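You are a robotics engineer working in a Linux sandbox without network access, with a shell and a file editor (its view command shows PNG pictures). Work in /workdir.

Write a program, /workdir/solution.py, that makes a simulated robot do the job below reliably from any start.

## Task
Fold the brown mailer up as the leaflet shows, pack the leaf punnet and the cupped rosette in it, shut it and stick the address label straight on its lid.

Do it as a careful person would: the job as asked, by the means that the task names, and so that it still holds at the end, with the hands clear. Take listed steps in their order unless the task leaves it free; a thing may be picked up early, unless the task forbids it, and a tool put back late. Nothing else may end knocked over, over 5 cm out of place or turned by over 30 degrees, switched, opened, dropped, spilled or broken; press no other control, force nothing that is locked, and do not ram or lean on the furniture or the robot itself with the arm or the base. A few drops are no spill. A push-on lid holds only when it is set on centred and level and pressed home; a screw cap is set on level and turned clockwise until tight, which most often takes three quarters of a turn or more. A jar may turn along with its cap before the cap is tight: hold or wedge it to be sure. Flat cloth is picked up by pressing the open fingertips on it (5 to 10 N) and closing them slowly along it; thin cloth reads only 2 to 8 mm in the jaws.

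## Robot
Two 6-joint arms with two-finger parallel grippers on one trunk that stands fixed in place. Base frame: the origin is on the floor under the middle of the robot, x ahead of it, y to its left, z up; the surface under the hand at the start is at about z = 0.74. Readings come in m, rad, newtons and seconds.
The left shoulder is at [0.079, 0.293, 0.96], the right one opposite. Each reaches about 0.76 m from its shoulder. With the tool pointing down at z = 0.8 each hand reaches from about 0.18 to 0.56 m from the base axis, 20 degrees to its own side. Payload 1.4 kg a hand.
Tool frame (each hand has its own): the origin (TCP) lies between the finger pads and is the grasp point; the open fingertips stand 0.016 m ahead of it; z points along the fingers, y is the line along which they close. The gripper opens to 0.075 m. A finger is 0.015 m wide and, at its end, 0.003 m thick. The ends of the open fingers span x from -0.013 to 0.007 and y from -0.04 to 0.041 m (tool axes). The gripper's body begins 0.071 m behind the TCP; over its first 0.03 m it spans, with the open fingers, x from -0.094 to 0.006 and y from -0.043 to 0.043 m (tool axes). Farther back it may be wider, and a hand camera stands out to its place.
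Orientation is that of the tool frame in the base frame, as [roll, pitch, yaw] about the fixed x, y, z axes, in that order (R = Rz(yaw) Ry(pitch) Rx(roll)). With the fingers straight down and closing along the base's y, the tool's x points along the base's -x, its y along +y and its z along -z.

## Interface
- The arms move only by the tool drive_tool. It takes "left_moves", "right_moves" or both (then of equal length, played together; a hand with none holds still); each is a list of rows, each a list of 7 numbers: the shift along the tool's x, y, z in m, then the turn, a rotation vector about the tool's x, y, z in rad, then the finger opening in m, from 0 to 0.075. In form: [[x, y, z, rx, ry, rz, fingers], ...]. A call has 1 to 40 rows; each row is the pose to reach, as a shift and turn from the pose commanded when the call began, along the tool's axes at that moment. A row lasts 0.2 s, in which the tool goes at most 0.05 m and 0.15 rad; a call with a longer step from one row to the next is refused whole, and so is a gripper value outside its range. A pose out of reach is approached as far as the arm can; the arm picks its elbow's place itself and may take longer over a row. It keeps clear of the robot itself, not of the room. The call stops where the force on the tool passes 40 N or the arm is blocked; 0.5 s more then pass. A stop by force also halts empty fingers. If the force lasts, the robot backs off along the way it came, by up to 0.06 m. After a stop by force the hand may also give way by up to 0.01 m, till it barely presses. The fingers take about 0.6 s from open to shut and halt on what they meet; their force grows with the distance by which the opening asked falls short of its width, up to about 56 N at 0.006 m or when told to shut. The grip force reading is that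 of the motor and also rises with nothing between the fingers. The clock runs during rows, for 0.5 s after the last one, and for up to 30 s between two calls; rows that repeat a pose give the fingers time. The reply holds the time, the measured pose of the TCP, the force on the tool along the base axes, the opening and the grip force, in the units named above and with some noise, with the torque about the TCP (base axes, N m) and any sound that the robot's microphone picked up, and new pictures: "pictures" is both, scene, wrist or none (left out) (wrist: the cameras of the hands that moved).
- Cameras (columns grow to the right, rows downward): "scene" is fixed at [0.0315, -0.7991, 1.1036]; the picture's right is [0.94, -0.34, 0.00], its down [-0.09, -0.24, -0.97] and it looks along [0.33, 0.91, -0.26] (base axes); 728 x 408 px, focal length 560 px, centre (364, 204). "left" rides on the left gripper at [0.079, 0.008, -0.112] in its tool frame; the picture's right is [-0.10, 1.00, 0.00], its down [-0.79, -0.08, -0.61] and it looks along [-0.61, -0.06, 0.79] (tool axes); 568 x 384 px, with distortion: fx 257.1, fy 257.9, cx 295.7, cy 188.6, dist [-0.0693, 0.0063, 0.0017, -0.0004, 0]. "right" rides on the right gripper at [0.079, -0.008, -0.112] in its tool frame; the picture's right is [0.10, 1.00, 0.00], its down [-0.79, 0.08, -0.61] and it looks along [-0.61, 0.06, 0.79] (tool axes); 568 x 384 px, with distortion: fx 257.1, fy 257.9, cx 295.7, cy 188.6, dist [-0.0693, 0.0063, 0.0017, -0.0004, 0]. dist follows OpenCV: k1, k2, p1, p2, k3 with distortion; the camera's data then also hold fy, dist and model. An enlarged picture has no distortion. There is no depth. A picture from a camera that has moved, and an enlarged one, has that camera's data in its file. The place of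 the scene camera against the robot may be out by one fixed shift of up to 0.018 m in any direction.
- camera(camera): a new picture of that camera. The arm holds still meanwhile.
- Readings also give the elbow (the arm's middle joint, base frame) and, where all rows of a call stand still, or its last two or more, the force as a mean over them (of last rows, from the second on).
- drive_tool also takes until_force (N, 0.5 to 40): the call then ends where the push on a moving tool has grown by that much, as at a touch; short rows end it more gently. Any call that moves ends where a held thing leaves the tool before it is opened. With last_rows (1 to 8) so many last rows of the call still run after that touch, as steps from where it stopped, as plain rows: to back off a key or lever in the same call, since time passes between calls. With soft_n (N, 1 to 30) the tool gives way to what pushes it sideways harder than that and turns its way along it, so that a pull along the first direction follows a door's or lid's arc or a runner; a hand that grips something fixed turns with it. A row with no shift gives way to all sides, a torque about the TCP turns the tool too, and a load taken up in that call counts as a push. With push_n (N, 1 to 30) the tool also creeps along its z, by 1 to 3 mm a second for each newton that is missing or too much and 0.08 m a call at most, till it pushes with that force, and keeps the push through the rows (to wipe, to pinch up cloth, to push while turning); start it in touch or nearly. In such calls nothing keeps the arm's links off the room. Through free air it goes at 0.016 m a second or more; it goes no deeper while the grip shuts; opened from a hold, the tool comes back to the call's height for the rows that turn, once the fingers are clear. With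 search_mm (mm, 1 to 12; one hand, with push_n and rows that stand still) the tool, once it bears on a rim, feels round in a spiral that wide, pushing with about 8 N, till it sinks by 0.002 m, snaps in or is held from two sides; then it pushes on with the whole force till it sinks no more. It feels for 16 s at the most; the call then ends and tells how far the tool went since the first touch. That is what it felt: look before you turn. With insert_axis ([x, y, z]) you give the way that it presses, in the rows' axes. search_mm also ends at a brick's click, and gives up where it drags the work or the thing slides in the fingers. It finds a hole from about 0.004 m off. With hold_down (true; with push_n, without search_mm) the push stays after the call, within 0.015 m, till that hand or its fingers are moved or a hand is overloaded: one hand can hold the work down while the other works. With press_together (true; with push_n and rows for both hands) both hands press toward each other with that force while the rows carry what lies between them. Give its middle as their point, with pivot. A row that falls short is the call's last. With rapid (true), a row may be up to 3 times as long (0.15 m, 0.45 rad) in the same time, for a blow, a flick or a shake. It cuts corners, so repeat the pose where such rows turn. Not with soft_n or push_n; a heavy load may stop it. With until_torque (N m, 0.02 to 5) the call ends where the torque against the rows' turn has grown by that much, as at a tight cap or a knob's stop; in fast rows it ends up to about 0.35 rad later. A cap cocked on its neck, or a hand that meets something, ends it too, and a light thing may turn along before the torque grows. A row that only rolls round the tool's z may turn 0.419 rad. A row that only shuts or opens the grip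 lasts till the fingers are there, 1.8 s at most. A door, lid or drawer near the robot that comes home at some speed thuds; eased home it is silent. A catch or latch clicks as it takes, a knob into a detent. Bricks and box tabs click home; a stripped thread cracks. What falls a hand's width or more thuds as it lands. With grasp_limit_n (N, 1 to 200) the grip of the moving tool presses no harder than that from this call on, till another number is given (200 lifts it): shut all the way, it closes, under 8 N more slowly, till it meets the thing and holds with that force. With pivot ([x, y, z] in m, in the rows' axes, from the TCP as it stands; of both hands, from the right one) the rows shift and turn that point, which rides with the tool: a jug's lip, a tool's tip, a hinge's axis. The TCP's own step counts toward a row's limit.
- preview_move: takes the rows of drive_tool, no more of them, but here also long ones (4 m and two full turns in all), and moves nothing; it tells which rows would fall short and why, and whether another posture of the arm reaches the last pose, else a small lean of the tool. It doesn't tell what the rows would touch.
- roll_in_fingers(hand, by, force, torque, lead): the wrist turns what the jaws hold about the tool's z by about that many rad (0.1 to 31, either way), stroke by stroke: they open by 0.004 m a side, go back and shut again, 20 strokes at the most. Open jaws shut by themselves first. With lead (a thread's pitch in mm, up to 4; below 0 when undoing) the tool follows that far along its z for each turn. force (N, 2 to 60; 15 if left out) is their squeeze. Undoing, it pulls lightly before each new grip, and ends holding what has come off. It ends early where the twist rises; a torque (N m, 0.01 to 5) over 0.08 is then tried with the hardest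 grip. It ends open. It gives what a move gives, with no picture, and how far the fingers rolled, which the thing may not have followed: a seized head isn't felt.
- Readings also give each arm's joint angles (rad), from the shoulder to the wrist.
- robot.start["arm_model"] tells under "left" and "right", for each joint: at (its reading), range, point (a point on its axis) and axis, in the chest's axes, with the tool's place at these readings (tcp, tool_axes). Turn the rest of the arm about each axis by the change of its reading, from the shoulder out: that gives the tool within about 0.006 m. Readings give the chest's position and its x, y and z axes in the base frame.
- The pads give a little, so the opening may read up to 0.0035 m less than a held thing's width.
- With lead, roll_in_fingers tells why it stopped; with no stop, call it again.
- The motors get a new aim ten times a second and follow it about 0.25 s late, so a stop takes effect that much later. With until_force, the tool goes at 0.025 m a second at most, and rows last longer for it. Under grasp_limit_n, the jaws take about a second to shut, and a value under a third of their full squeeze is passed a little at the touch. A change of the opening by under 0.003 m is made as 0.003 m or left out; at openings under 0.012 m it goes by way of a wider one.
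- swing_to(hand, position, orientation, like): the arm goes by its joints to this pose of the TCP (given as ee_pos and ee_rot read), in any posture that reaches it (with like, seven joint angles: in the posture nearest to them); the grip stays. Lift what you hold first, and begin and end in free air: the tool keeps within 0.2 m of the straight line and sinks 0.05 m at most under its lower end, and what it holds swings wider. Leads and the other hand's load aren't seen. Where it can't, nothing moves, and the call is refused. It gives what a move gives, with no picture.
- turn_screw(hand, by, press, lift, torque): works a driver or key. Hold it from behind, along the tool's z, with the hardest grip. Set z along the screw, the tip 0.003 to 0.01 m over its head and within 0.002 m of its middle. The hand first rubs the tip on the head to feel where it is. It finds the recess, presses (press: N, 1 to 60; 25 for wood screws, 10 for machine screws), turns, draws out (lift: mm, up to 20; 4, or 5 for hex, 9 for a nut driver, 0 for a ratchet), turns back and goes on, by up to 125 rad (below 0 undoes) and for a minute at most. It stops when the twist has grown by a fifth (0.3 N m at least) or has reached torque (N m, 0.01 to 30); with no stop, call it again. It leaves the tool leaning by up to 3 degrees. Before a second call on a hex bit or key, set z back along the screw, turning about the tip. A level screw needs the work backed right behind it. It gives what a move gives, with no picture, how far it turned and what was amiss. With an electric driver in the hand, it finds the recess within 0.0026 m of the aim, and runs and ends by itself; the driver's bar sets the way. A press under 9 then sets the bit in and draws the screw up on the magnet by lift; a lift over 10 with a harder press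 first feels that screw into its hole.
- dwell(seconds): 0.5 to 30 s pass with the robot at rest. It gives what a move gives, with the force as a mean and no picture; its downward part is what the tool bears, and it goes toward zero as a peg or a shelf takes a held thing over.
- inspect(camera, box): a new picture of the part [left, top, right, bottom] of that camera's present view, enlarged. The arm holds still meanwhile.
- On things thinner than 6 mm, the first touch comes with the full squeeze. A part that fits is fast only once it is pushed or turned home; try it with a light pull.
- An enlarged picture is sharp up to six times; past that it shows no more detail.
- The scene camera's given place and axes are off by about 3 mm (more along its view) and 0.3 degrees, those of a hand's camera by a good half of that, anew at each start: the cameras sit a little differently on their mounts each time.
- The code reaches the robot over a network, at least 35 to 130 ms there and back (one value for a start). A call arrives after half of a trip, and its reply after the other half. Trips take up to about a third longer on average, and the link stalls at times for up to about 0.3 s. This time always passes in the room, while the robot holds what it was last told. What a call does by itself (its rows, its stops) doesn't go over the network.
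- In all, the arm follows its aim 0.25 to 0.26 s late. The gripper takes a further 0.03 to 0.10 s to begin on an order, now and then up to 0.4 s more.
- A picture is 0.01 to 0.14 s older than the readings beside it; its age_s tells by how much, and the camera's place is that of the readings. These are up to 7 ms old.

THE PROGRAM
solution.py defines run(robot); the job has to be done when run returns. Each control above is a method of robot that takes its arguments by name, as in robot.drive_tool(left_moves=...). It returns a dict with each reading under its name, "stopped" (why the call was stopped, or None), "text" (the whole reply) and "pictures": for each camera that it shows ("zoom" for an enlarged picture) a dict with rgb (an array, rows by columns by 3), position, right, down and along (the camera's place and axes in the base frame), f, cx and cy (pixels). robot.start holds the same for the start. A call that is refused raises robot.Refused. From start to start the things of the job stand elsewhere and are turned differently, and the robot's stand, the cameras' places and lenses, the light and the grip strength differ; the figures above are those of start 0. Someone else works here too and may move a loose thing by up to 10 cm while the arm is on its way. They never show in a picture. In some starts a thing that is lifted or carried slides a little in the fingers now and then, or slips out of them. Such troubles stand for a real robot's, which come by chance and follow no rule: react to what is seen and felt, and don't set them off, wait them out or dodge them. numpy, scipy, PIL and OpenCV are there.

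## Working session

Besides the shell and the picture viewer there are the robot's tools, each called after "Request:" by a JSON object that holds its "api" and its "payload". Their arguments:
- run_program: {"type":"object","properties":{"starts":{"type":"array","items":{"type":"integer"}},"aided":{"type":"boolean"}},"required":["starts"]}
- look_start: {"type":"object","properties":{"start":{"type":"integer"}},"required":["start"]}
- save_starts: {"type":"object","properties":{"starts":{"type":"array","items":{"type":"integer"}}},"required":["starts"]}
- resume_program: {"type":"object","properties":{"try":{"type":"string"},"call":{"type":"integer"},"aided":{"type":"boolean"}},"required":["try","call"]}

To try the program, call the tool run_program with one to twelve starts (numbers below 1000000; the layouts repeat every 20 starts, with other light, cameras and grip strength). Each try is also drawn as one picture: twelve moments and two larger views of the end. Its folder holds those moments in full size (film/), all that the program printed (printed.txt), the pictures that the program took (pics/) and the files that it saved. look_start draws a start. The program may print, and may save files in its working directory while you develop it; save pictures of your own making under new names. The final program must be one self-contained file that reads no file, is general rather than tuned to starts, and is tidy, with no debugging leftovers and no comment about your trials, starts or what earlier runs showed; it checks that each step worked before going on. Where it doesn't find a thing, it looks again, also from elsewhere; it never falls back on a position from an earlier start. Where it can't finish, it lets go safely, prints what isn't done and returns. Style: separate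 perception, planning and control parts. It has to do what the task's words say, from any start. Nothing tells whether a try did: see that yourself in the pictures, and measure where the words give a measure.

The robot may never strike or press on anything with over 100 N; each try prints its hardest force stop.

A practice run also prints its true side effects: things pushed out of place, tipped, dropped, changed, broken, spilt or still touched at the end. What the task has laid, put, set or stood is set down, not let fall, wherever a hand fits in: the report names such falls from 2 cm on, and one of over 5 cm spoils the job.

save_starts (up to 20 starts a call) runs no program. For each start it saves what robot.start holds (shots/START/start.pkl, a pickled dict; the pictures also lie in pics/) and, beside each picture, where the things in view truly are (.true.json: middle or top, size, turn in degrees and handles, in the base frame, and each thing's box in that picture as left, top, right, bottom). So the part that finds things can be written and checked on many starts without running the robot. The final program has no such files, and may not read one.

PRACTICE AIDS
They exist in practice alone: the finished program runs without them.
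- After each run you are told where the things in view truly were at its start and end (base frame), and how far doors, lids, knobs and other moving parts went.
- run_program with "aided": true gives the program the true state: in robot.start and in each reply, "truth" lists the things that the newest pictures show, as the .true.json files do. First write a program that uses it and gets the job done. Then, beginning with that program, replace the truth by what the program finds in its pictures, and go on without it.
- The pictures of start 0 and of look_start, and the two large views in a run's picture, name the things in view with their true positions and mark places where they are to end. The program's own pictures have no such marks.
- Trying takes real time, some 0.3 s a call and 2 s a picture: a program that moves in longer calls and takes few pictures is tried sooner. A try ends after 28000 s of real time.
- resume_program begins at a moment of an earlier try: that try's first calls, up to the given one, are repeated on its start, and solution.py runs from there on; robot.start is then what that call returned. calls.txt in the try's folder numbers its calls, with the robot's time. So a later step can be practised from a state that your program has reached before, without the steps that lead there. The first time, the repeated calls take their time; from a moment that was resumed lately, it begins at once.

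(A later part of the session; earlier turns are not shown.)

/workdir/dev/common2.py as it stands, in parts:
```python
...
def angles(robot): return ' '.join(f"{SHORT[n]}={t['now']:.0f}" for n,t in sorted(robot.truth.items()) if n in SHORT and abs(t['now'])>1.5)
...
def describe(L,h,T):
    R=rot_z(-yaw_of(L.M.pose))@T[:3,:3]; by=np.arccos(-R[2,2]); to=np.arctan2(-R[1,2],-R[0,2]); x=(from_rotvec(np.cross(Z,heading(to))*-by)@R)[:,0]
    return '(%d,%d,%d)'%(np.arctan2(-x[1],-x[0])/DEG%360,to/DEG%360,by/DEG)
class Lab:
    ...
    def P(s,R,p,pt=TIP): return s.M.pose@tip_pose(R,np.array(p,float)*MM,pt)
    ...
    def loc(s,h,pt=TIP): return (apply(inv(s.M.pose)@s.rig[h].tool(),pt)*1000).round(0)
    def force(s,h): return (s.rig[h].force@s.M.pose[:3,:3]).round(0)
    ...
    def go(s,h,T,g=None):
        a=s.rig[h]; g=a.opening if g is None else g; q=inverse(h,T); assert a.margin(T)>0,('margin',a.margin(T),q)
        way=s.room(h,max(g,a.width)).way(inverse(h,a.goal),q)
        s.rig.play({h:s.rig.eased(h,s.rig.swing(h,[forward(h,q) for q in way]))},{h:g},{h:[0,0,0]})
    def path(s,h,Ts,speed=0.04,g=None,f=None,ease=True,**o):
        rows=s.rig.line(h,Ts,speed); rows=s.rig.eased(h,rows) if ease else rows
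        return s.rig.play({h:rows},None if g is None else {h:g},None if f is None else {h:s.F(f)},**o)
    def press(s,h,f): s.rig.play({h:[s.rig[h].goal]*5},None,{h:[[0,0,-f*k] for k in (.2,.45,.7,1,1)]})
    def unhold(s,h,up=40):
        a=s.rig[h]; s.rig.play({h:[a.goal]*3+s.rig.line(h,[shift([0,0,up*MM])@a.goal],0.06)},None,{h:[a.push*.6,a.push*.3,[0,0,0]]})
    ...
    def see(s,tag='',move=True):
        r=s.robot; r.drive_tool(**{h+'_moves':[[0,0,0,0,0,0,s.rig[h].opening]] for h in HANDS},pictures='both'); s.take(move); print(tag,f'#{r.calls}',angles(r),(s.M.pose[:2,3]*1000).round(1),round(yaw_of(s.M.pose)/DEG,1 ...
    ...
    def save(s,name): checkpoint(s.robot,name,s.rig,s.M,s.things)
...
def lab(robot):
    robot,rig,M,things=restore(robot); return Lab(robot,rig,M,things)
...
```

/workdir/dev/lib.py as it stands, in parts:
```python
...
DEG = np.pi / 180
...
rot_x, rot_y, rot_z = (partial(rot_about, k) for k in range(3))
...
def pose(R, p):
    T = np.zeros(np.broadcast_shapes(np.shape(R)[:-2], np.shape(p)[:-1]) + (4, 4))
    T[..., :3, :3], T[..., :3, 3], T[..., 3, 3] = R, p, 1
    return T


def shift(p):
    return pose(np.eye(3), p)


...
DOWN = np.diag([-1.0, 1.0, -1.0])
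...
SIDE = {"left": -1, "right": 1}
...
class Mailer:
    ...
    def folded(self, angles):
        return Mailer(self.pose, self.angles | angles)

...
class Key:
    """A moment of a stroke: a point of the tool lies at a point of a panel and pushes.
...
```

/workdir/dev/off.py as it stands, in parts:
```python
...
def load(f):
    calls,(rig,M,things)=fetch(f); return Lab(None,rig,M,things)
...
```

```bash
cd /workdir && cat src/e_plan.py src/e_stroke.py src/f_ctl.py
```

```text
# ======================================================================
# Planning: free ways for the arms
# ======================================================================

class Room:
    """What one arm has to keep clear of."""

    def __init__(self, hand, boxes, other_arm, opening):
        self.hand, self.other_arm, self.opening = hand, other_arm, opening
        self.blocks = Blocks(boxes)

    def gaps(self, q):
        balls = arm_balls(self.hand, q, self.opening)
        return np.append(self.blocks.gaps(balls), gap_between(balls, self.other_arm) - 0.01)

    def way(self, start, goal, room=0.015):
        """Joint angles from start to goal with free straight stretches between them."""
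        near = [(q, np.minimum(self.gaps(q) - 0.002, room)) for q in (start, goal)]

        def free(q):
            need = np.minimum(*(least + 0.06 * np.abs(q - end).max() for end, least in near))
            return (self.gaps(q) >= np.minimum(need, room)).all()

        def joined(a, b):
            count = int(np.abs(b - a).max() / 0.035) + 1
            return all(free(a + (b - a) * k / count) for k in sorted(range(1, count + 1), key=lambda k: -(k & -k)))

        if joined(start, goal):
            return [goal]
        random = np.random.default_rng(0)
        trees = [[(start, None)], [(goal, None)]]
        for attempt in range(4000):
            grown, other = trees[attempt % 2], trees[1 - attempt % 2]
            aim = start + (goal - start) * random.uniform() + random.normal(size=6) * (0.25 + attempt / 3000)
            aim = np.clip(aim, JOINT_LOW + 0.1, JOINT_HIGH - 0.1)
            parent = min(grown, key=lambda node: np.linalg.norm(node[0] - aim))
            q = parent[0] + (aim - parent[0]) * min(1, 0.4 / np.linalg.norm(aim - parent[0]))
            if joined(parent[0], q):
                grown.append((q, parent))
                meeting = min(other, key=lambda node: np.linalg.norm(node[0] - q))
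                if joined(q, meeting[0]):
                    halves = [lineage(grown[-1]), lineage(meeting)][::1 - 2 * (attempt % 2)]
                    return straightened(halves[0][::-1] + halves[1], joined)
        raise Trouble(f"the {self.hand} arm finds no free way")


def lineage(node):
    return [] if node is None else [node[0]] + lineage(node[1])


def straightened(way, joined):
    """The way without its start and without the corners that can be cut."""
    kept, at = [], 0
    while at < len(way) - 1:
        at = next(k for k in range(len(way) - 1, at, -1) if k == at + 1 or joined(way[at], way[k]))
        kept.append(way[at])
    return kept


# ======================================================================
# Planning: strokes of a hand on the mailer
# ======================================================================

def orientation_grid(leans=90, rolls=24, widest=66 * DEG):
    """Evenly spread orientations of a tool that points more or less down."""
    k = np.arange(leans)
    by, toward = np.arccos(1 - (1 - np.cos(widest)) * k / (leans - 1)), k * np.pi * (3 - np.sqrt(5))
    leaned = rot_z(toward) @ rot_y(by) @ rot_z(-toward)
    return (leaned[:, None] @ rot_z(np.arange(rolls) * 2 * np.pi / rolls) @ DOWN).reshape(-1, 3, 3)


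ANY_WAY = orientation_grid()
TABLE = (shift([0.5, 0.0, TABLE_TOP - 0.1]), cuboid(2.0, 2.0, 0.2))


def shortage(have, want, scale):
    return (np.maximum(want - have, 0) / scale) ** 2


class Key:
    """A moment of a stroke: a point of the tool lies at a point of a panel and pushes.

    Lengths are in mm and forces in N, along the axes of the flat blank; `ways` are the tool's allowed orientations
    in the level frame of the mailer.
    """

    def __init__(self, mailer, panel, point, push=(0, 0, 0), opening=0, ways=ANY_WAY, tool=(0, 0, 0), rows=1,
                 stop=False):
        self.mailer, self.panel, self.rows, self.stop = mailer, panel, rows, stop
        self.point, self.push = np.array(point) * MM, np.array(push, float)
        self.opening, self.tool = opening * MM, TIP + np.array(tool) * MM
        self.ways = rot_z(yaw_of(mailer.pose)) @ np.reshape(ways, (-1, 3, 3))

    def place(self):
        return apply(self.mailer.poses()[self.panel], self.point)

    def force(self):
        return self.mailer.poses()[self.panel][:3, :3] @ self.push

    def poses(self):
        return tip_pose(self.ways, self.place(), self.tool)

    def slabs(self):
        """The panels as obstacles. Those being touched are thickened on their far side, so nothing goes through."""
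        slabs = self.mailer.boxes()
        if self.opening == 0 and abs(self.point[2]) > CARD / 3:
            for name in family(self.panel):
                if name == self.panel or abs(self.mailer.angles[name]) < 20 * DEG and self.panel != "base":
                    slabs[name] = slabs[name][0] @ shift(-np.sign(self.point[2]) * BACKING / 2 * Z), PANELS[name].thick_slab
        return slabs

    def toward(self, other, t):
        """The moment a fraction t of the way to the other key."""
        between = copy.copy(other)
        between.mailer = self.mailer.toward(other.mailer, t)
        point = self.point if self.panel == other.panel else apply(inv(self.mailer.poses()[other.panel]), self.place())
        push = self.force() @ self.mailer.poses()[other.panel][:3, :3]
        between.point, between.push = point + t * (other.point - point), push + t * (other.push - push)
        between.opening = self.opening + t * (other.opening - self.opening)
        between.tool = self.tool + t * (other.tool - self.tool)
        between.stop = other.stop and t == 1
        return between


class Judge:
    """Rates poses of one hand: 0 is comfortable and clear of everything, a few is tight, 100 or more will not do."""

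    def __init__(self, arm, things, other_arm):
        self.arm, self.other_arm = arm, other_arm
        self.things = Blocks({"plinth": PLINTH} | things)

    def parts(self, poses, opening, slabs):
        """The costs of each pose by cause; `slabs` are the panels, which only the fingertips may come near."""
        q = inverse(self.arm.hand, poses)
        margin = joint_margin(q - self.arm.calibration.values[:6])
        costs = {"joints": shortage(margin, 0.3, 0.12) + 100 * (margin < 0.06),
                 "stretch": shortage(q[:, 2] - FOREARM_BEND, 1.1, 0.25)}
        live = np.flatnonzero(margin >= 0.06)
        if len(live) == 0:
            return costs
        balls = arm_balls(self.arm.hand, q[live], opening)
        tips = apply(poses[live], TIP + np.outer([-0.5, 0.5], Y) * opening)
        from_tips = np.linalg.norm(balls[:, :, None, :3] - tips[:, None], axis=3).min(2)
        padded = balls + np.clip(0.16 * from_tips - 5 * MM, -5 * MM, 8 * MM)[..., None] * [0, 0, 0, 1]
        panels = Blocks({"table": TABLE} | slabs)
        found = dict(zip(panels.names, shortage(panels.gaps(padded[:, :-5]), 0, 3 * MM)))
        gaps = self.things.gaps(balls[:, :-5])
        found |= zip(self.things.names, shortage(gaps, 15 * MM, 6 * MM) + 100 * (gaps < 2 * MM))
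        gap = gap_between(balls, self.other_arm)
        found["other arm"] = shortage(gap, 35 * MM, 10 * MM) + 100 * (gap < 10 * MM)
        for name, cost in found.items():
            costs[name] = np.zeros(len(poses))
            costs[name][live] = cost
        return costs

    def cost(self, poses, opening, slabs):
        return sum(self.parts(poses, opening, slabs).values()) + 0.5 * (1 + poses[:, 2, 2])


class Stroke:
    """The rows of a stroke through its keys, with the tool turned the best way at each."""

    def __init__(self, judge, keys, step=0.008):
        self.hand = judge.arm.hand
        chosen, self.cost = self._best_ways(judge, keys)
        self.rows = [(chosen[0], keys[0])]
        for A, B, a, b in zip(chosen, chosen[1:], keys, keys[1:]):
            way = 2 * np.linalg.norm(a.toward(b, 0.5).place() - a.place())
            turn = np.abs(inverse(self.hand, A) - inverse(self.hand, B)).max()
            count = max(b.rows, int(max(way / step, turn / 0.09) + 0.5))
            for t in np.arange(1, count + 1) / count:
                key = a.toward(b, t)
                self.rows.append((tip_pose(blend(A, B, t)[:3, :3], key.place(), key.tool), key))

    def _best_ways(self, judge, keys, kept=250):
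        layers, total, before = [], None, None
        for key in keys:
            poses = key.poses()
            cost = judge.cost(poses, key.opening, key.slabs())
            best = np.argsort(cost)[:kept]
            q, cost, parents = inverse(self.hand, poses[best]), cost[best], None
            if total is not None:
                moves = total + 2 * ((q[:, None] - before) ** 2).sum(2)
                parents, cost = moves.argmin(1), cost + moves.min(1)
            layers.append((poses[best], parents))
            total, before = cost, q
        at, chosen = total.argmin(), []
        for poses, parents in layers[::-1]:
            chosen.insert(0, poses[at])
            at = None if parents is None else parents[at]
        return chosen, total.min()

    def samples(self, count=10):
        return [self.rows[int(k)] for k in np.linspace(0, len(self.rows) - 1, count)]

    def swept(self):
        """The balls of the arm all along the stroke."""
        return np.vstack([arm_balls(self.hand, inverse(self.hand, T), key.opening) for T, key in self.samples()])

    def slabs(self):
        """The panels all along the stroke."""
        seen = {}
        for _, key in self.samples():
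            for name, (T, slab) in key.mailer.boxes().items():
                seen[name, T.round(3).tobytes()] = T, slab
        return seen

# ======================================================================
# Control
# ======================================================================

OPEN = 0.075
STIFFNESS = np.array([80.0, 80.0, 80.0, 10.0, 10.0, 10.0])


class Arm:
    """What is known of one arm, and the commands that make up for its friction."""

    def __init__(self, hand, reply):
        self.hand = hand
        self.calibration = Calibration(hand)
        self.friction = np.array([0.36, 1.4, 1.0, 0.8, 0.7, 0.75]) * DEG
        self.commanded = read_pose(reply, hand)
        self.joints = inverse(hand, self.commanded)
        self.aim = self.joints.copy()
        self.sense = np.zeros(6)
        self.bias = np.zeros(6)
        self.push = np.zeros(3)
        self.opening = self.width = reply[hand + "_grip_width"]
        self.goal = self.tool()

    def tool(self):
        """The true pose of the TCP."""
        return self.calibration.tool(self.joints, self.sense, self.load(self.joints, self.push))

    def load(self, q, push):
        """The torque that bends each joint."""
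        return gravity_torque(self.hand, q) - push @ jacobian(self.hand, q)[:3]

    def tip(self):
        return apply(self.tool(), TIP)

    def lag(self):
        """How far the fingertips have stayed from where they were sent."""
        return self.tip() - apply(self.goal, TIP)

    def reading_for(self, T):
        q = inverse(self.hand, T)
        return q - self.calibration.error(q, self.sense)

    def margin(self, T):
        return joint_margin(self.reading_for(T))

    def command_for(self, T, push):
        """The pose to command next so that the TCP truly goes to T and the fingertips push with that force."""
        q0 = inverse(self.hand, T)
        if joint_margin(q0) < -0.15:
            raise Trouble(f"the {self.hand} arm cannot reach that pose")
        aim = q0 - self.calibration.error(q0, 0)
        self.sense = np.clip(self.sense + (aim - self.aim) / 0.0015, -1, 1)
        self.aim, self.goal, self.push = aim, T, np.asarray(push, float)
        q = aim + self.sense * (self.friction + self.calibration.values[6:12]) + self.bias
        q += self.push @ jacobian(self.hand, q0)[:3] * (1 / STIFFNESS + self.calibration.sag)
        return forward(self.hand, np.clip(q, JOINT_LOW + 0.004, JOINT_HIGH - 0.004))

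    def shortfall(self):
        """By how much each joint's reading falls short of its aim."""
        return self.aim + self.sense * self.calibration.values[6:12] - self.joints

    def trim(self, gain=1.0, limit=np.inf):
        """Lean the commands on by what the joints fell short."""
        short = self.shortfall()
        short[np.abs(short) < 0.0012] = 0
        back = (short * self.sense < 0) | (np.abs(self.sense) < 1)
        self.sense = np.where(back & (short != 0), np.sign(short), self.sense)
        self.bias = np.clip(self.bias + gain * np.where(back, 0, short), -limit, limit)

    def start_afresh(self):
        """Take the measured pose as the commanded one, as the robot does after a stop."""
        self.commanded, self.aim = forward(self.hand, self.joints), self.joints.copy()
        self.sense, self.bias, self.push = np.zeros(6), np.zeros(6), np.zeros(3)
        self.goal = self.tool()

    def update(self, reply):
        self.joints = inverse(self.hand, read_pose(reply, self.hand))
        self.width = reply[self.hand + "_grip_width"]
        self.force = np.array(reply[self.hand + "_contact_force"])


class Rig:
    """Moves the hands along true poses and takes pictures with true camera poses."""

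    def __init__(self, robot):
        self.robot = robot
        self.arms = {h: Arm(h, robot.start) for h in HANDS}
        self.reply = robot.start
        self.heard = []

    def __getitem__(self, hand):
        return self.arms[hand]

    def play(self, tracks, openings=None, pushes=None, **options):
        """Run one true pose a row for each hand in `tracks`; shorter tracks wait at their end."""
        count = max(len(track) for track in tracks.values())
        commands = {}
        for hand, track in tracks.items():
            arm = self.arms[hand]
            widths = (openings or {}).get(hand, arm.opening)
            widths = list(np.atleast_1d(widths))
            forces = list(np.atleast_2d((pushes or {}).get(hand, arm.push)))
            rows = zip(*((list(items) + [items[-1]] * count)[:count] for items in (track, forces, widths)))
            commands[hand] = [(arm.command_for(T, F), float(np.clip(w, 0, OPEN))) for T, F, w in rows]
        commands = self._within_row_limits(commands)
        count = len(next(iter(commands.values())))
        for first in range(0, count, 40):
            moves = {}
            for hand, rows in commands.items():
                arm, rows = self.arms[hand], rows[first:first + 40]
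                back = inv(arm.commanded)
                moves[hand + "_moves"] = [[*map(float, untwist(back @ T)), w] for T, w in rows]
                arm.commanded, arm.opening = rows[-1]
            self._take(self.robot.drive_tool(**moves, **options))
            if self.reply["stopped"] or "short" in self.reply["text"]:
                for hand in commands:
                    if self.reply["stopped"] or hand + " hand out of reach" in self.reply["text"]:
                        self.arms[hand].start_afresh()
                return False
        return True

    def _within_row_limits(self, commands):
        last = {h: self.arms[h].commanded for h in commands}
        split = {h: [] for h in commands}
        for rows in zip(*commands.values()):
            steps = [untwist(inv(last[h]) @ T) for h, (T, _) in zip(commands, rows)]
            parts = int(max(max(np.linalg.norm(s[:3]) / 0.047, np.linalg.norm(s[3:]) / 0.14) for s in steps)) + 1
            for h, (T, width) in zip(commands, rows):
                split[h] += [(blend(last[h], T, k / parts, np.zeros(3)), width) for k in range(1, parts + 1)]
                last[h] = T
        return split

    def _take(self, reply):
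        self.reply = reply
        for arm in self.arms.values():
            arm.update(reply)

    def line(self, hand, poses, speed):
        """Rows that take the fingertips straight through the given poses, at `speed` in m/s."""
        rows, last = [], self.arms[hand].goal
        for T in poses:
            way = np.linalg.norm(apply(T, TIP) - apply(last, TIP))
            turn = np.linalg.norm(to_rotvec(last[:3, :3].T @ T[:3, :3]))
            count = int(max(way / (0.2 * speed), turn / min(0.11, 1.2 * speed))) + 1
            rows += [blend(last, T, k / count) for k in range(1, count + 1)]
            last = T
        return rows

    def swing(self, hand, poses):
        """Rows that go through the given poses evenly in the joints."""
        rows, last = [], inverse(hand, self.arms[hand].goal)
        for T in poses:
            q = inverse(hand, T)
            count = int(np.abs(q - last).max() / 0.08) + 1
            rows += [forward(hand, last + (q - last) * k / count) for k in range(1, count + 1)]
            last = q
        return rows

    def eased(self, hand, rows):
        """The same rows with a gentle end."""
        before = rows[-2] if len(rows) > 1 else self.arms[hand].goal
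        return rows[:-1] + [blend(before, rows[-1], t) for t in (0.6, 0.9, 1.0, 1.0)]

    def move(self, hand, *poses, speed=0.08, opening=None, **options):
        rows = self.eased(hand, self.line(hand, poses, speed))
        return self.play({hand: rows}, None if opening is None else {hand: opening}, **options)

    def settle(self, hand, tolerance=0.0008, tries=4, limit=0.03):
        """Trim the commands till the fingertips are where they were sent."""
        arm = self.arms[hand]
        for _ in range(tries):
            if np.linalg.norm(arm.lag()) < tolerance:
                return True
            arm.trim(limit=limit)
            self.play({hand: [arm.goal] * 2})
        return np.linalg.norm(arm.lag()) < tolerance

    def grip(self, hand, opening, rows=4, **options):
        return self.play({hand: [self.arms[hand].goal] * rows}, {hand: opening}, **options)

    def look(self, camera, box=None):
        """A new picture, enlarged if a box is given, with the true pose of its camera."""
        if box is None:
            picture = Picture(self.robot.camera(camera=camera)["pictures"][camera])
        else:
            picture = Picture(self.robot.inspect(camera=camera, box=[int(b) for b in box])["pictures"]["zoom"])
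        if camera in HANDS:
            arm = self.arms[camera]
            picture.hand, picture.joints, picture.sense = camera, arm.joints.copy(), arm.sense.copy()
            picture.mount = inv(forward(camera, arm.joints)) @ picture.pose
            picture.pose = arm.tool() @ arm.calibration.mount_error @ picture.mount
        mask_hands(picture, self.arms)
        return picture
```

```bash
cd /workdir && cat dev/common2.py dev/e15.py dev/e14.py dev/spy.py dev/off.py dev/build.py
```

```text
def mask_hands(p,arms):
    p.free[:4]=p.free[-4:]=0; p.free[:,:4]=p.free[:,-4:]=0
SHORT={'front wall':'F','back wall':'B','lid':'L','tuck flap':'T'}
LONG={'front wall':'front','back wall':'back','lid':'lid','tuck flap':'tuck'}
for _s in('left','right'):
    for _n,_k,_l in(('outer wall','o','outer'),('wall top','t','top'),('inner wall','i','inner'),('front ear','fe','front ear'),('back ear','be','back ear'),('lid wing','w','wing')): SHORT[_s+' '+_n]=_s[0]+_k; LONG[_s+' '+_n]=_s+' '+_l
def lean(yaw,toward=0.0,by=0.0): return from_rotvec(np.cross(Z,heading(toward*DEG))*by*DEG)@rot_z(yaw*DEG)@DOWN
def angles(robot): return ' '.join(f"{SHORT[n]}={t['now']:.0f}" for n,t in sorted(robot.truth.items()) if n in SHORT and abs(t['now'])>1.5)
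def where(robot):
    m=robot.truth.get('brown mailer'); return m and (m['centre'],m['yaw'],m['tilt'])
def lineage_of(n):
    n=PANELS[n].parent; return [] if n is None else [n]+lineage_of(n)
def about(p,axis,a):
    R=from_rotvec(unit(axis)*a*DEG); p=np.array(p,float)*MM; return pose(R,p-R@p)
def flat_pose(x,y,yaw): return pose(rot_z(yaw*DEG),[x,y,.7415])
def other(h): return 'left' if h=='right' else 'right'
def describe(L,h,T):
    R=rot_z(-yaw_of(L.M.pose))@T[:3,:3]; by=np.arccos(-R[2,2]); to=np.arctan2(-R[1,2],-R[0,2]); x=(from_rotvec(np.cross(Z,heading(to))*-by)@R)[:,0]
    return '(%d,%d,%d)'%(np.arctan2(-x[1],-x[0])/DEG%360,to/DEG%360,by/DEG)
class Lab:
    def __init__(s,robot,rig,M,things):
        s.robot,s.rig,s.M=robot,rig,M; s.things={n:(T,cuboid(*np.ptp(b.corners,axis=0),b.thickness) if isinstance(b,Slab) else cuboid(*(2*np.array(b)))) for n,(T,b) in things.items()}; s.pics='both'
    def P(s,R,p,pt=TIP): return s.M.pose@tip_pose(R,np.array(p,float)*MM,pt)
    def F(s,f): return np.array(f,float)@s.M.pose[:3,:3].T
    def loc(s,h,pt=TIP): return (apply(inv(s.M.pose)@s.rig[h].tool(),pt)*1000).round(0)
    def force(s,h): return (s.rig[h].force@s.M.pose[:3,:3]).round(0)
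    def balls(s,h): a=s.rig[h]; return arm_balls(h,inverse(h,a.tool()),a.width)
    def judge(s,h,o=None): return Judge(s.rig[h],s.things,s.balls(other(h)) if o is None else o)
    def room(s,h,g): return Room(h,{'table':TABLE,'plinth':PLINTH}|s.things|s.M.boxes(),s.balls(other(h)),g)
    def go(s,h,T,g=None):
        a=s.rig[h]; g=a.opening if g is None else g; q=inverse(h,T); assert a.margin(T)>0,('margin',a.margin(T),q)
        way=s.room(h,max(g,a.width)).way(inverse(h,a.goal),q)
        s.rig.play({h:s.rig.eased(h,s.rig.swing(h,[forward(h,q) for q in way]))},{h:g},{h:[0,0,0]})
    def path(s,h,Ts,speed=0.04,g=None,f=None,ease=True,**o):
        rows=s.rig.line(h,Ts,speed); rows=s.rig.eased(h,rows) if ease else rows
        return s.rig.play({h:rows},None if g is None else {h:g},None if f is None else {h:s.F(f)},**o)
    def press(s,h,f): s.rig.play({h:[s.rig[h].goal]*5},None,{h:[[0,0,-f*k] for k in (.2,.45,.7,1,1)]})
    def unhold(s,h,up=40):
        a=s.rig[h]; s.rig.play({h:[a.goal]*3+s.rig.line(h,[shift([0,0,up*MM])@a.goal],0.06)},None,{h:[a.push*.6,a.push*.3,[0,0,0]]})
    def park(s,h):
        k=1 if h=='right' else -1; s.go(h,tip_pose(rot_z(k*0.3)@DOWN,[0.28,-k*0.33,0.93]))
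    def see(s,tag='',move=True):
        r=s.robot; r.drive_tool(**{h+'_moves':[[0,0,0,0,0,0,s.rig[h].opening]] for h in HANDS},pictures='both'); s.take(move); print(tag,f'#{r.calls}',angles(r),(s.M.pose[:2,3]*1000).round(1),round(yaw_of(s.M.pose)/DEG,1),(where(r) or [0,0,'?'])[2])
    def take(s,move=True):
        T=s.robot.truth; s.M=s.M.folded({LONG[n]:t['now']*DEG for n,t in T.items() if n in LONG})
        if move and 'brown mailer' in T and T['brown mailer']['tilt']<2:
            m=T['brown mailer']; yaw=m['yaw']*DEG; yaw+=np.pi*(np.sin(yaw)>0)
            Q=Mailer(np.eye(4),s.M.angles).poses(); A=[np.zeros(3)]; Bs=[m['centre']]
            for n,t in T.items():
                if n in LONG and all(abs(s.M.angles[x])<0.02 for x in lineage_of(LONG[n])):
                    k=LONG[n]; p=PANELS[k].crease+[0,(-0.081 if 'front' in k else 0.081) if 'ear' in k else 0.159 if 'wing' in k else 0,0]
                    A.append(apply(Q[k],p)); Bs.append(t['pivot'])
            A=np.array(A); Bs=np.array(Bs)
            r=least_squares(lambda x:np.r_[(A@rot_z(x[2]).T+[x[0],x[1],0]-Bs)[:,:2].ravel(),0.06*(x[2]-yaw)],[*m['centre'][:2],yaw]).x
            s.M.pose=pose(rot_z(r[2]),[r[0],r[1],0.7415])
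    def save(s,name): checkpoint(s.robot,name,s.rig,s.M,s.things)
    def plan(s,h,keys,o=None,verbose=True):
        J=s.judge(h,o); S=Stroke(J,keys)
        if verbose:
            worst={}
            for T,k in S.rows:
                for n,c in J.parts(T[None],k.opening,k.slabs()).items(): worst[n]=max(worst.get(n,0),c[0])
            print(' plan %.1f'%S.cost,len(S.rows),'rows',*[describe(s,h,T) for T,k in S.samples(6)],{n:round(float(c),1) for n,c in worst.items() if c>0.5})
        return S
    def run(s,S,start=True):
        h=S.hand; rows=[]
        if start: s.go(h,S.rows[0][0],S.rows[0][1].opening)
        for j,(T,k) in enumerate(S.rows):
            rows.append((T,k))
            if k.stop or j==len(S.rows)-1:
                s.rig.play({h:[x[0] for x in rows]},{h:[x[1].opening for x in rows]},{h:[x[1].force() for x in rows]},**({'pictures':s.pics} if k.stop else {})); rows=[]
                if k.stop: print('  ',s.loc(h,k.tool),(apply(inv(s.M.pose),k.place())*1000).round(0),s.force(h),'%.0f'%(s.rig[h].width*1000),angles(s.robot),where(s.robot))
def lab(robot):
    robot,rig,M,things=restore(robot); return Lab(robot,rig,M,things)
def pinch_ways(M,panel,into,spread=66,skew=0):
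    """level-frame orientations with the pads on the panel's faces, pointing about along `into` (flat axes)"""
    Q=rot_z(-yaw_of(M.pose))@M.poses()[panel][:3,:3]; z=unit(into); R=np.column_stack([np.cross(Z,z),Z,z])
    a=np.arange(-spread,spread+1,6)*DEG; W=Q@rot_z(a)@R; return np.concatenate([W,W@rot_z(np.pi)])
def sgn(h): return 1 if h=='right' else -1
def frontfold(M,s=1):
    K=lambda a,p,Q,**o:Key(M.folded({'front':a*DEG}),'front',(s*p[0],*p[1:]),(0,0,Q),**o)
    a0=M.angles['front']/DEG
    up=[(a0+15,(25,-96,-12),1.5),(90,(25,-98,-5),2.5),(115,(25,-100,-3),4),(135,(25,-100,-3),6)]
    return [K(a0,(25,-140,-35),0),K(a0,(25,-96,-24),0)]+[K(*k) for k in up]+[K(155,(25,-100,-3),9),K(155,(25,-100,-3),9,rows=2,stop=True)]+[K(a,p,Q/2) for a,p,Q in up[:0:-1]]+[K(76,(25,-100,-14),0),K(76,(25,-140,-20),0)]
def take_front(M,h):
    s=sgn(h); p=(s*38,-80,0); F=lambda a:M.folded({'front':a*DEG}); a=M.angles['front']/DEG
    W=lambda a:pinch_ways(F(a),'front',(0,1,0),42)
    return [Key(F(a),'front',(s*50,-135,0),opening=50,ways=W(a)),Key(F(a),'front',p,opening=50,ways=W(a),rows=8),Key(F(a),'front',p,opening=0,ways=W(a),rows=6,stop=True),
        Key(F(90),'front',p,push=(0,8,0),opening=0,ways=W(90),rows=5),Key(F(90),'front',p,push=(0,20,0),opening=0,ways=W(90),rows=3,stop=True)]
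def earfold(M,side,wall,top=172):
    n=f'{side} {wall} ear'; s=SIDE[side]; t=1 if wall=='back' else -1; hh=18 if wall=='back' else 28
    K=lambda a,r,w,Q=0,hh=hh,**o:Key(M.folded({n:a*DEG}),n,(s*(80+r),t*(49+hh),w),(0,0,Q),**o)
    a0=M.angles[n]/DEG
    return [K(a0,50,-22,hh=hh+25),K(a0,30,-8)]+[K(a,30,-2,1.5) for a in np.linspace(a0+15,top,7)]+[K(top,30,-2,3,rows=2,stop=True),K(135,30,-3),K(100,30,-5),K(90,32,-16),K(90,40,-30,hh=hh+45)]
def plan(L):
    L.M.angles['back']=76.3*DEG
    L.plan('right',frontfold(L.M)); L.M.angles['front']=76*DEG
    S=L.plan('left',take_front(L.M,'left')); T=S.rows[-1][0]; o=arm_balls('left',inverse('left',T),.003); L.M.angles['front']=np.pi/2
    L.plan('right',earfold(L.M,'right','back'),o); L.M.angles['right back ear']=1.5; L.plan('right',earfold(L.M,'right','front'),o)
def run(robot):
    L=lab(robot); L.M.angles['back']=76.3*DEG; L.run(L.plan('right',frontfold(L.M))); L.M.angles['front']=76*DEG; L.unhold('left'); L.park('right'); L.see('folded'); L.save('folded')
    L.run(L.plan('left',take_front(L.M,'left'))); L.see('pinched'); L.M.angles['front']=np.pi/2; L.save('pinched')
    for w in ('back','front'):
        L.run(L.plan('right',earfold(L.M,'right',w))); L.M.angles[f'right {w} ear']=1.5; L.see('ear'); L.save(w)
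def backfold(M):
    K=lambda a,p,Q,**o:Key(M.folded({'back':a*DEG}),'back',p,(0,0,Q),**o)
    a0=M.angles['back']/DEG
    up=[(a0,(106,166,-20),1),(50,(106,166,-18),1),(70,(104,166,-14),1.5),(90,(85,160,-5),1.5),(112,(70,135,-4),2),(132,(55,102,-3),3),(150,(55,98,-3),5)]
    return [K(a0,(150,166,-22),0)]+[K(*k) for k in up]+[K(168,(55,98,-3),9),K(168,(55,98,-3),9,rows=2,stop=True)]+[K(a,p,Q/2) for a,p,Q in up[:2:-1]]+[K(82,(95,160,-25),0),K(82,(150,160,-30),0)]
def plan(L): L.plan('right',backfold(L.M))
def run(robot):
    L=lab(robot); L.run(L.plan('right',backfold(L.M))); L.see('released'); L.save('b2')

import pickle,base64,zlib
np.set_printoptions(precision=2,suppress=True,linewidth=170)
class Spy:
    def __init__(s,robot,calls=0): s._r=robot; s.calls=calls; s.start=robot.start; s.Refused=robot.Refused; s.truth={}
    def __getattr__(s,n):
        f=getattr(s._r,n)
        def g(**k):
            r=f(**k); s.calls+=1
            with open('log.txt','a') as o: o.write(f"#{s.calls} {n} { {a:(len(b) if isinstance(b,list) else b) for a,b in k.items()} }\n"+'\n'.join(l for l in r['text'].split('\n') if 'truth' not in l)[:1500]+'\n')
            if r.get('truth') and r.get('pictures'): s.truth={t['name'].replace('brown mailer ',''):t for t in r['truth']}
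            if r.get('stopped') or 'short' in r['text']: print('  !!',s.calls,r.get('stopped'),[l[:200] for l in r['text'].split('\n') if 'short' in l])
            for l in r['text'].split('\n'):
                if 'sound' in l or 'click' in l or 'thud' in l or 'heard' in l: print('  ~~',s.calls,l[:150])
            return r
        return g
def _plain(o):
    if isinstance(o,Spy): return None
    if type(o).__module__==Spy.__module__: return ('@',type(o).__name__,{k:_plain(v) for k,v in o.__dict__.items() if k!='reply'})
    if isinstance(o,dict): return {k:_plain(v) for k,v in o.items()}
    if isinstance(o,(list,tuple)): return type(o)(_plain(v) for v in o)
    return o
def _rich(o):
    if isinstance(o,tuple) and len(o)==3 and isinstance(o[0],str) and o[0]=='@':
        x=object.__new__(globals()[o[1]]); x.__dict__.update({k:_rich(v) for k,v in o[2].items()}); return x
    if isinstance(o,dict): return {k:_rich(v) for k,v in o.items()}
    if isinstance(o,(list,tuple)): return type(o)(_rich(v) for v in o)
    return o
def keep(name,o): open(name+'.pkz','wb').write(zlib.compress(pickle.dumps(_plain(o)),1))
def fetch(f): return _rich(pickle.loads(zlib.decompress(open(f,'rb').read())))
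def checkpoint(robot,name,*o): keep('ck_'+name,(robot.calls,o)); print('checkpoint',name,'call',robot.calls)
def restore(robot):
    calls,o=_rich(pickle.loads(zlib.decompress(base64.b64decode(CHECKPOINT))))
    robot=Spy(robot,calls); rig=o[0]; rig.robot=robot; rig.reply=robot.start
    for a in rig.arms.values(): a.__dict__.setdefault('push',np.zeros(3))
    return (robot,)+tuple(o)
# offline: python3 off.py ck e  -> calls plan(L)
import sys,time; exec(open('lib.py').read()); exec(open('common2.py').read())
def load(f):
    calls,(rig,M,things)=fetch(f); return Lab(None,rig,M,things)
if __name__=='__main__':
    exec(open(sys.argv[2]).read()); t=time.time(); plan(load(sys.argv[1])); print('%.1fs'%(time.time()-t))
import sys,glob,base64
src=''.join(open(f).read() for f in sorted(glob.glob('/workdir/src/*.py')))+open('/workdir/dev/spy.py').read()
open('/workdir/dev/lib.py','w').write(src)
for a in sys.argv[1:]:
    src+=('\nCHECKPOINT=%r\n'%base64.b64encode(open(a,'rb').read()) if a.endswith('.pkz') else open(a).read())
if sys.argv[1:]: open('/workdir/solution.py','w').write(src); compile(src,'s','exec')
```

```bash
cd /workdir && python3 - <<'E'
s=open('src/f_ctl.py').read()
s=s.replace('''STIFFNESS = np.array([80.0, 80.0, 80.0, 10.0, 10.0, 10.0])
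''','''STIFFNESS = np.array([80.0, 80.0, 80.0, 10.0, 10.0, 10.0])
FRICTION = np.array([0.38, 0.18, 0.39, 0.78, 0.78, 0.75]) * DEG
FRICTION_PER_TORQUE = np.array([0.0, 0.14, 0.12, 0.0, 0.0, 0.0]) * DEG
''')
s=s.replace('''        self.friction = np.array([0.36, 1.4, 1.0, 0.8, 0.7, 0.75]) * DEG
''','')
s=s.replace('''        q = aim + self.sense * (self.friction + self.calibration.values[6:12]) + self.bias
''','''        friction = FRICTION + FRICTION_PER_TORQUE * np.abs(self.load(q0, self.push))
        q = aim + self.sense * (friction + self.calibration.values[6:12]) + self.bias
''')
open('src/f_ctl.py','w').write(s)
E
cat > dev/e17.py <<'E'
def straddle_ways(s):
    a=np.arange(-48,49,6)*DEG; b=np.arange(-12,13,6)*DEG
    return (rot_x(a)[:,None]@rot_y(b)@rot_z(np.pi/2)@DOWN).reshape(-1,3,3)
def sidefold(M,side):
    s=SIDE[side]
    def K(o,t,i,r=47,v=0,w=-3,Q=0,g=0,**k):
        m=M.folded({side+' outer':o*DEG,side+' top':t*DEG,side+' inner':i*DEG})
        if g: k|=dict(ways=straddle_ways(s),tool=(0,s*g/2,0))
        return Key(m,side+' inner',(s*(153.1+r),v,w),(0,0,Q),opening=g,**k)
    start=[K(12,0,0,r=80,v=-28,w=-24),K(12,0,0,v=-28,w=-20,stop=True)]
    rest=[K(12,0,0,v=-28,w=-20),K(35,0,0,v=-20,w=-10,Q=1.5),K(60,0,0,v=-10,w=-4,Q=1.5),K(91,0,0,v=-5,Q=2,stop=True),K(91,30,0,v=-5,Q=3.5),K(91,60,0,v=-5,Q=3,stop=True),K(91,90,0,v=-5,Q=3.5,w=-2,stop=True),
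      K(91,90,5,v=-5,Q=3.5,w=-2,g=72,rows=4,stop=True),K(91,90,28,v=-5,Q=3,w=-2,g=62,stop=True),K(90,90,50,v=-5,Q=2,w=-2,g=42,stop=True),K(90,90,70,v=-5,Q=1,w=-2,g=26,r=44,rows=4,stop=True),K(90,90,90,v=-5,Q=0,w=-2,g=8,r=42,rows=5,stop=True)]
    return start,rest
def plan(L):
    a,b=sidefold(L.M,'right'); print(L.M.angles['back']/DEG,describe(L,'left',L.rig['left'].goal)); L.plan('right',a+b[1:])
E
cd dev && python3 build.py && python3 off.py ../runs/035_start1/ck_front.pkz e17.py
```

```text
55.3 (0,180,18)
 plan 23.6 56 rows (90,52,11) (75,355,39) (75,0,34) (75,7,30) (89,26,13) (90,334,0) {'right outer': 5.4, 'right top': 4.1, 'right inner': 4.2, 'right back ear': 1.0, 'feeder': 1.6, 'other arm': 2.6}
1.3s
```

```bash
cd /workdir && cat >> dev/e17.py <<'E'
def run(robot):
    L=lab(robot); a,b=sidefold(L.M,'right'); S=L.plan('right',a+b[1:]); A=L.rig['left']; T0=A.goal
    L.go('right',shift([0,0,0.0])@S.rows[0][0],0) if 0 else None
    L.unhold('left',30); L.see('lifted',False); L.M.angles['right outer']=12*DEG
    n=[j for j,(T,k) in enumerate(S.rows) if k.stop][0]+1
    S1=copy.copy(S); S1.rows=S.rows[:n]; L.run(S1)
    L.path('left',[T0]); L.press('left',20); L.see('down'); L.save('under')
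    S.rows=S.rows[n:]; L.run(S,False); L.see('end'); L.save('side')
E
python3 dev/build.py runs/035_start1/ck_front.pkz dev/common2.py dev/e17.py
```

```text
(no output)
```

Request:
{"api": "resume_program", "payload": {"try": "035_start1", "call": 143, "aided": true}}

```text
start 1: the program ran to its end; ended at 397 s after 16 calls; force stops 0; side effects: post box front is still touched; post box right inner is still touched; picture: runs/037_start1/film.png
truly, at the start (base frame, m): brown mailer middle [0.282, -0.097, 0.741], turned -84.0 degrees; leaf punnet middle [0.357, 0.23, 0.76], turned -59.0 degrees; brown mailer inside top [0.286, -0.096, 0.743], turned -84.0 degrees; cupped rosette middle [0.442, 0.282, 0.763], turned -59.0 degrees; address label middle [0.419, -0.427, 0.815], turned -106.0 degrees; brown mailer right back ear middle [0.371, -0.189, 0.741], turned to 0.0 degrees (shut 90.0, open 0.0); brown mailer right outer wall middle [0.294, -0.211, 0.741], turned to -0.0 degrees (shut 90.0, open 0.0); brown mailer left inner wall middle [0.264, 0.086, 0.741], turned to -0.0 degrees (shut 90.0, open 0.0); brown mailer right wall top middle [0.298, -0.246, 0.741], turned to -0.0 degrees (shut 90.0, open 0.0); brown mailer left wall top middle [0.267, 0.052, 0.741], turned to -0.0 degrees (shut 90.0, open 0.0); brown mailer back wall middle [0.363, -0.088, 0.741], turned to -0.0 degrees (shut 90.0, open 0.0); brown mailer right inner wall middle [0.301, -0.28, 0.741], turned to -0.0 degrees (shut 90.0, open 0.0); brown mailer right lid wing middle [0.45, -0.175, 0.741], turned to 0.0 degrees (shut 90.0, open 0.0); brown mailer left outer wall middle [0.271, 0.018, 0.741], turned to -0.0 degrees (shut 90.0, open 0.0); brown mailer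 left back ear middle [0.351, 0.012, 0.741], turned to 0.0 degrees (shut 90.0, open 0.0); brown mailer right front ear middle [0.214, -0.206, 0.741], turned to -0.0 degrees (shut 90.0, open 0.0)
truly, at the end (base frame, m): brown mailer middle [0.375, -0.08, 0.741], turned -75.0 degrees; brown mailer inside top [0.379, -0.079, 0.743], turned -75.0 degrees; cupped rosette middle [0.443, 0.282, 0.763], turned -59.0 degrees; address label middle [0.419, -0.427, 0.815], turned -106.0 degrees; brown mailer right inner wall middle [0.394, -0.146, 0.778], turned to 94.6 degrees (shut 90.0, open 0.0); brown mailer right outer wall middle [0.398, -0.161, 0.773], turned to 88.7 degrees (shut 90.0, open 0.0); brown mailer right wall top middle [0.397, -0.158, 0.806], turned to 69.2 degrees (shut 90.0, open 0.0); brown mailer right back ear middle [0.444, -0.144, 0.778], turned to 89.2 degrees (shut 90.0, open 0.0); brown mailer front wall middle [0.328, -0.093, 0.773], turned to 89.3 degrees (shut 90.0, open 0.0); brown mailer right front ear middle [0.37, -0.164, 0.772], turned to 89.3 degrees (shut 90.0, open 0.0); brown mailer left front ear middle [0.3, 0.005, 0.771], turned to -1.5 degrees (shut 90.0, open 0.0); brown mailer back wall middle [0.44, -0.062, 0.767], turned to 54.7 degrees (shut 90.0, open 0.0); brown mailer left outer wall middle [0.345, 0.031, 0.742], turned to 0.8 degrees (shut 90.0, open 0.0); brown mailer right lid wing middle [0.511, -0.141, 0.83], turned to -1.4 degrees (shut 90.0, open 0.0); brown mailer lid middle [0.485, -0.049, 0.831], turned to -1.8 degrees (shut 90.0, open 0.0); brown mailer left wall top middle [0.336, 0.065, 0.742], turned to 1.2 degrees (shut 90.0, open 0.0)
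truly, parts that move: brown mailer right back ear turns from 90 (shut) to 0 (open) degrees: 0 at the start, -6.7 to 172 on the way, 89.2 at the end; brown mailer right outer wall turns from 90 (shut) to 0 (open) degrees: -0 at the start, -0 to 90.4 on the way, 88.7 at the end; brown mailer left inner wall turns from 90 (shut) to 0 (open) degrees: -0 at the start, -0 to 0.3 on the way, 0.3 at the end; brown mailer right wall top turns from 90 (shut) to 0 (open) degrees: -0 at the start, -0 to 72.4 on the way, 69.2 at the end; brown mailer left wall top turns from 90 (shut) to 0 (open) degrees: -0 at the start, -0.3 to 1.3 on the way, 1.2 at the end; brown mailer back wall turns from 90 (shut) to 0 (open) degrees: -0 at the start, -0 to 76.1 on the way, 54.7 at the end; brown mailer right inner wall turns from 90 (shut) to 0 (open) degrees: -0 at the start, -0 to 94.6 on the way, 94.6 at the end; brown mailer right lid wing turns from 90 (shut) to 0 (open) degrees: 0 at the start, -6.7 to 1.4 on the way, -1.4 at the end
 plan 23.6 56 rows (90,52,11) (75,355,39) (75,0,34) (75,7,30) (89,26,13) (90,334,0) {'right outer': 5.4, 'right top': 4.1, 'right inner': 4.2, 'right back ear': 1.0, 'feeder': 1.6, 'other arm': 2.6}
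lifted #145 B=56 F=66 lo=2 rbe=91 rfe=91 [390.4 -78.7] -74.3 22
   [211. -31.   0.] [202. -28.   5.] [-1. -4.  0.] 0 B=56 F=66 lbe=-3 rbe=91 rfe=91 ([0.377, -0.083, 0.762], -75.0, 22)
down #150 B=56 F=89 lbe=-4 rbe=91 rfe=91 ri=3 ro=6 rt=3 [375.4 -79.2] -74.5 0
checkpoint under call 150
   [ 80.   9. 119.] [ 88.  10. 117.] [ 0. -4.  2.] 0 B=56 F=89 rbe=91 rfe=91 ri=7 ro=88 rt=8 ([0.375, -0.079, 0.742], -75.0, 0)
   [37.  7. 89.] [40. 10. 92.] [ 2. -0.  2.] 0 B=56 F=89 rbe=91 rfe=91 ri=14 ro=90 rt=52 ([0.375, -0.079, 0.741], -75.0, 0)
   [31.  7. 61.] [32. 10. 64.] [1. 0. 3.] 0 B=57 F=89 rbe=90 rfe=91 ri=32 ro=90 rt=70 ([0.375, -0.079, 0.741], -75.0, 0)
   [-4.  7. 70.] [32. 10. 60.] [-7. -5.  5.] 71 B=54 F=89 L=-3 rbe=88 rfe=89 ri=72 rw=-7 ro=87 rt=72 ([0.375, -0.08, 0.741], -75.0, 0)
   [ 5.  5. 62.] [37. 10. 42.] [-6.  2.  6.] 62 B=54 F=89 L=-2 rbe=88 rfe=89 ri=79 ro=88 rt=71 ([0.375, -0.08, 0.741], -75.0, 0)
   [22.  5. 49.] [48. 10. 28.] [-8.  1.  8.] 41 B=54 F=89 L=-2 rbe=88 rfe=89 ri=83 ro=88 rt=71 ([0.375, -0.08, 0.741], -75.0, 0)
   [36.  6. 43.] [63. 10. 22.] [-8.  0. 11.] 25 B=54 F=89 L=-2 rbe=88 rfe=89 ri=82 ro=88 rt=71 ([0.375, -0.08, 0.741], -75.0, 0)
   [59.  8. 30.] [78. 10. 21.] [-3. -4.  4.] 8 B=55 F=89 L=-2 rbe=89 rfe=89 ri=95 ro=89 rt=69 ([0.375, -0.08, 0.741], -75.0, 0)
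end #159 B=55 F=89 L=-2 rbe=89 rfe=89 ri=95 ro=89 rt=69 [375.5 -79.8] -74.6 0
checkpoint side call 159
```

View /workdir/runs/037_start1/film.png

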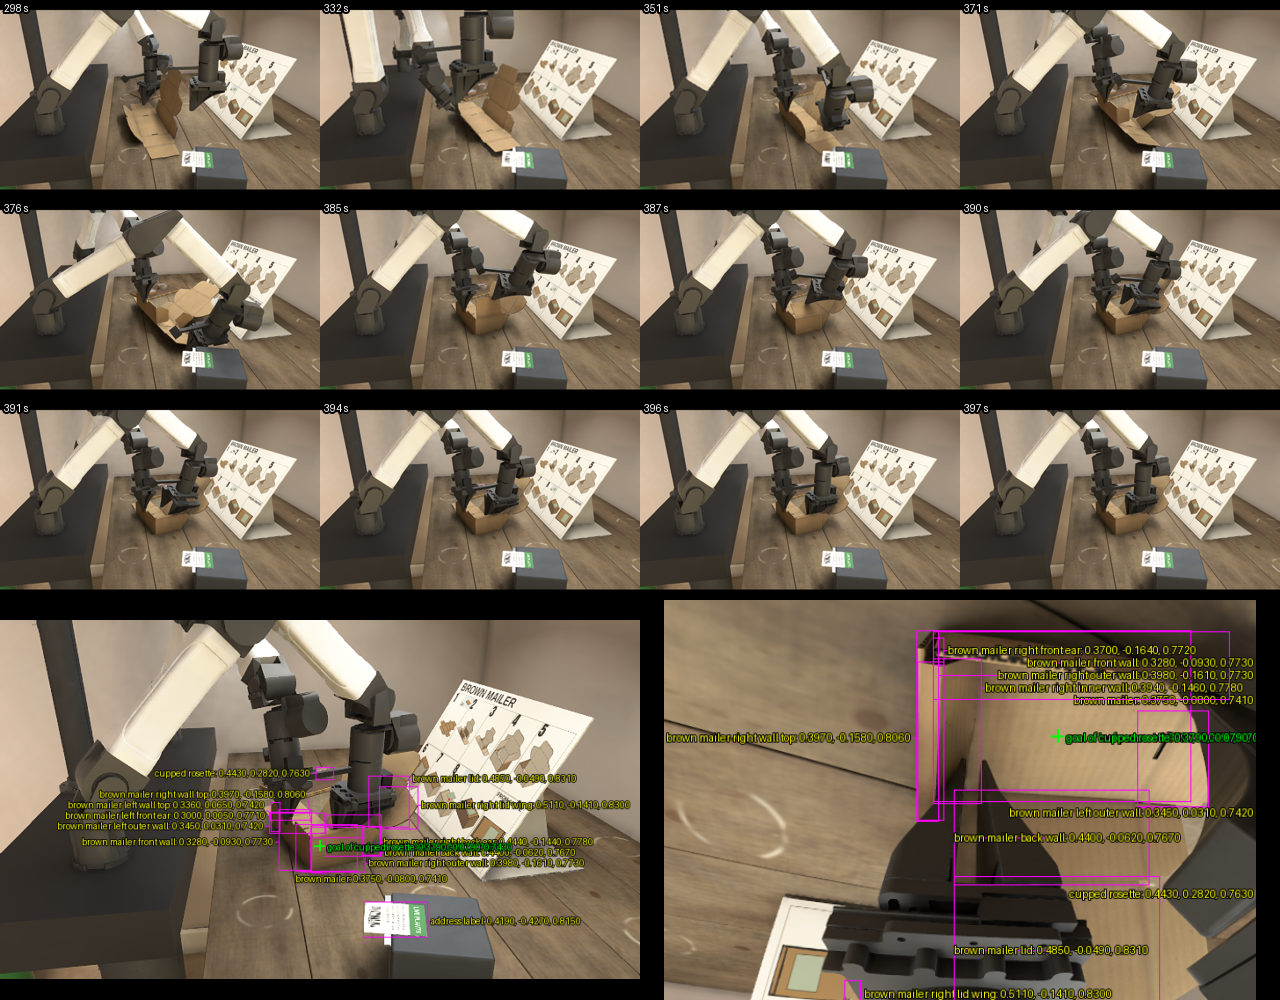

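```bash
cd /workdir && ls runs/037_start1/pics | tail -40 | grep png | tr '\n' ' '; grep -v "^left\|^right\|^chest" runs/037_start1/log.txt | tail -30 | cut -c1-220
```

```text
202_scene.png 203_right.png 203_scene.png 204_right.png 204_scene.png 205_right.png 205_scene.png 206_right.png 206_scene.png 207_right.png 207_scene.png 208_right.png 208_scene.png 209_right.png 209_scene.png 210_right.png 210_scene.png 211_left.png 211_right.png 211_scene.png #145 drive_tool {'left_moves': 1, 'right_moves': 1, 'pictures': 'both'}
time: 371.1
#146 drive_tool {'right_moves': 11}
time: 373.9
#147 drive_tool {'right_moves': 5, 'pictures': 'both'}
time: 375.6
#148 drive_tool {'left_moves': 7}
time: 377.6
#149 drive_tool {'left_moves': 5}
time: 379.2
#150 drive_tool {'left_moves': 1, 'right_moves': 1, 'pictures': 'both'}
time: 380.0
#151 drive_tool {'right_moves': 22, 'pictures': 'both'}
time: 385.1
#152 drive_tool {'right_moves': 8, 'pictures': 'both'}
time: 387.4
#153 drive_tool {'right_moves': 4, 'pictures': 'both'}
time: 388.8
#154 drive_tool {'right_moves': 4, 'pictures': 'both'}
time: 390.4
#155 drive_tool {'right_moves': 2, 'pictures': 'both'}
time: 391.4
#156 drive_tool {'right_moves': 2, 'pictures': 'both'}
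time: 392.5
#157 drive_tool {'right_moves': 4, 'pictures': 'both'}
time: 393.9
#158 drive_tool {'right_moves': 5, 'pictures': 'both'}
time: 396.1
#159 drive_tool {'left_moves': 1, 'right_moves': 1, 'pictures': 'both'}
time: 396.9
```

```bash
cd /workdir && cat > dev/e18.py <<'E'
def run(robot):
    L=lab(robot); A=L.rig['right']; R=L.M.pose[:3,:3].T@A.goal[:3,:3]
    R=rot_y(-12*DEG)@R
    L.path('right',[L.P(R,(60,5,14))],g=0,f=(2,0,0)); L.see('low'); print(L.loc('right'),L.force('right'))
    for f in (3,5,8):
        L.path('right',[L.P(R,(72,5,14))],g=0,f=(f,0,0)); L.see('f%d'%f); print(L.loc('right'),L.force('right'))
    L.path('right',[L.P(R,(50,5,30))],g=0,f=(0,0,0)); L.see('off')
E
python3 dev/build.py runs/037_start1/ck_side.pkz dev/common2.py dev/e18.py
```

```text
(no output)
```

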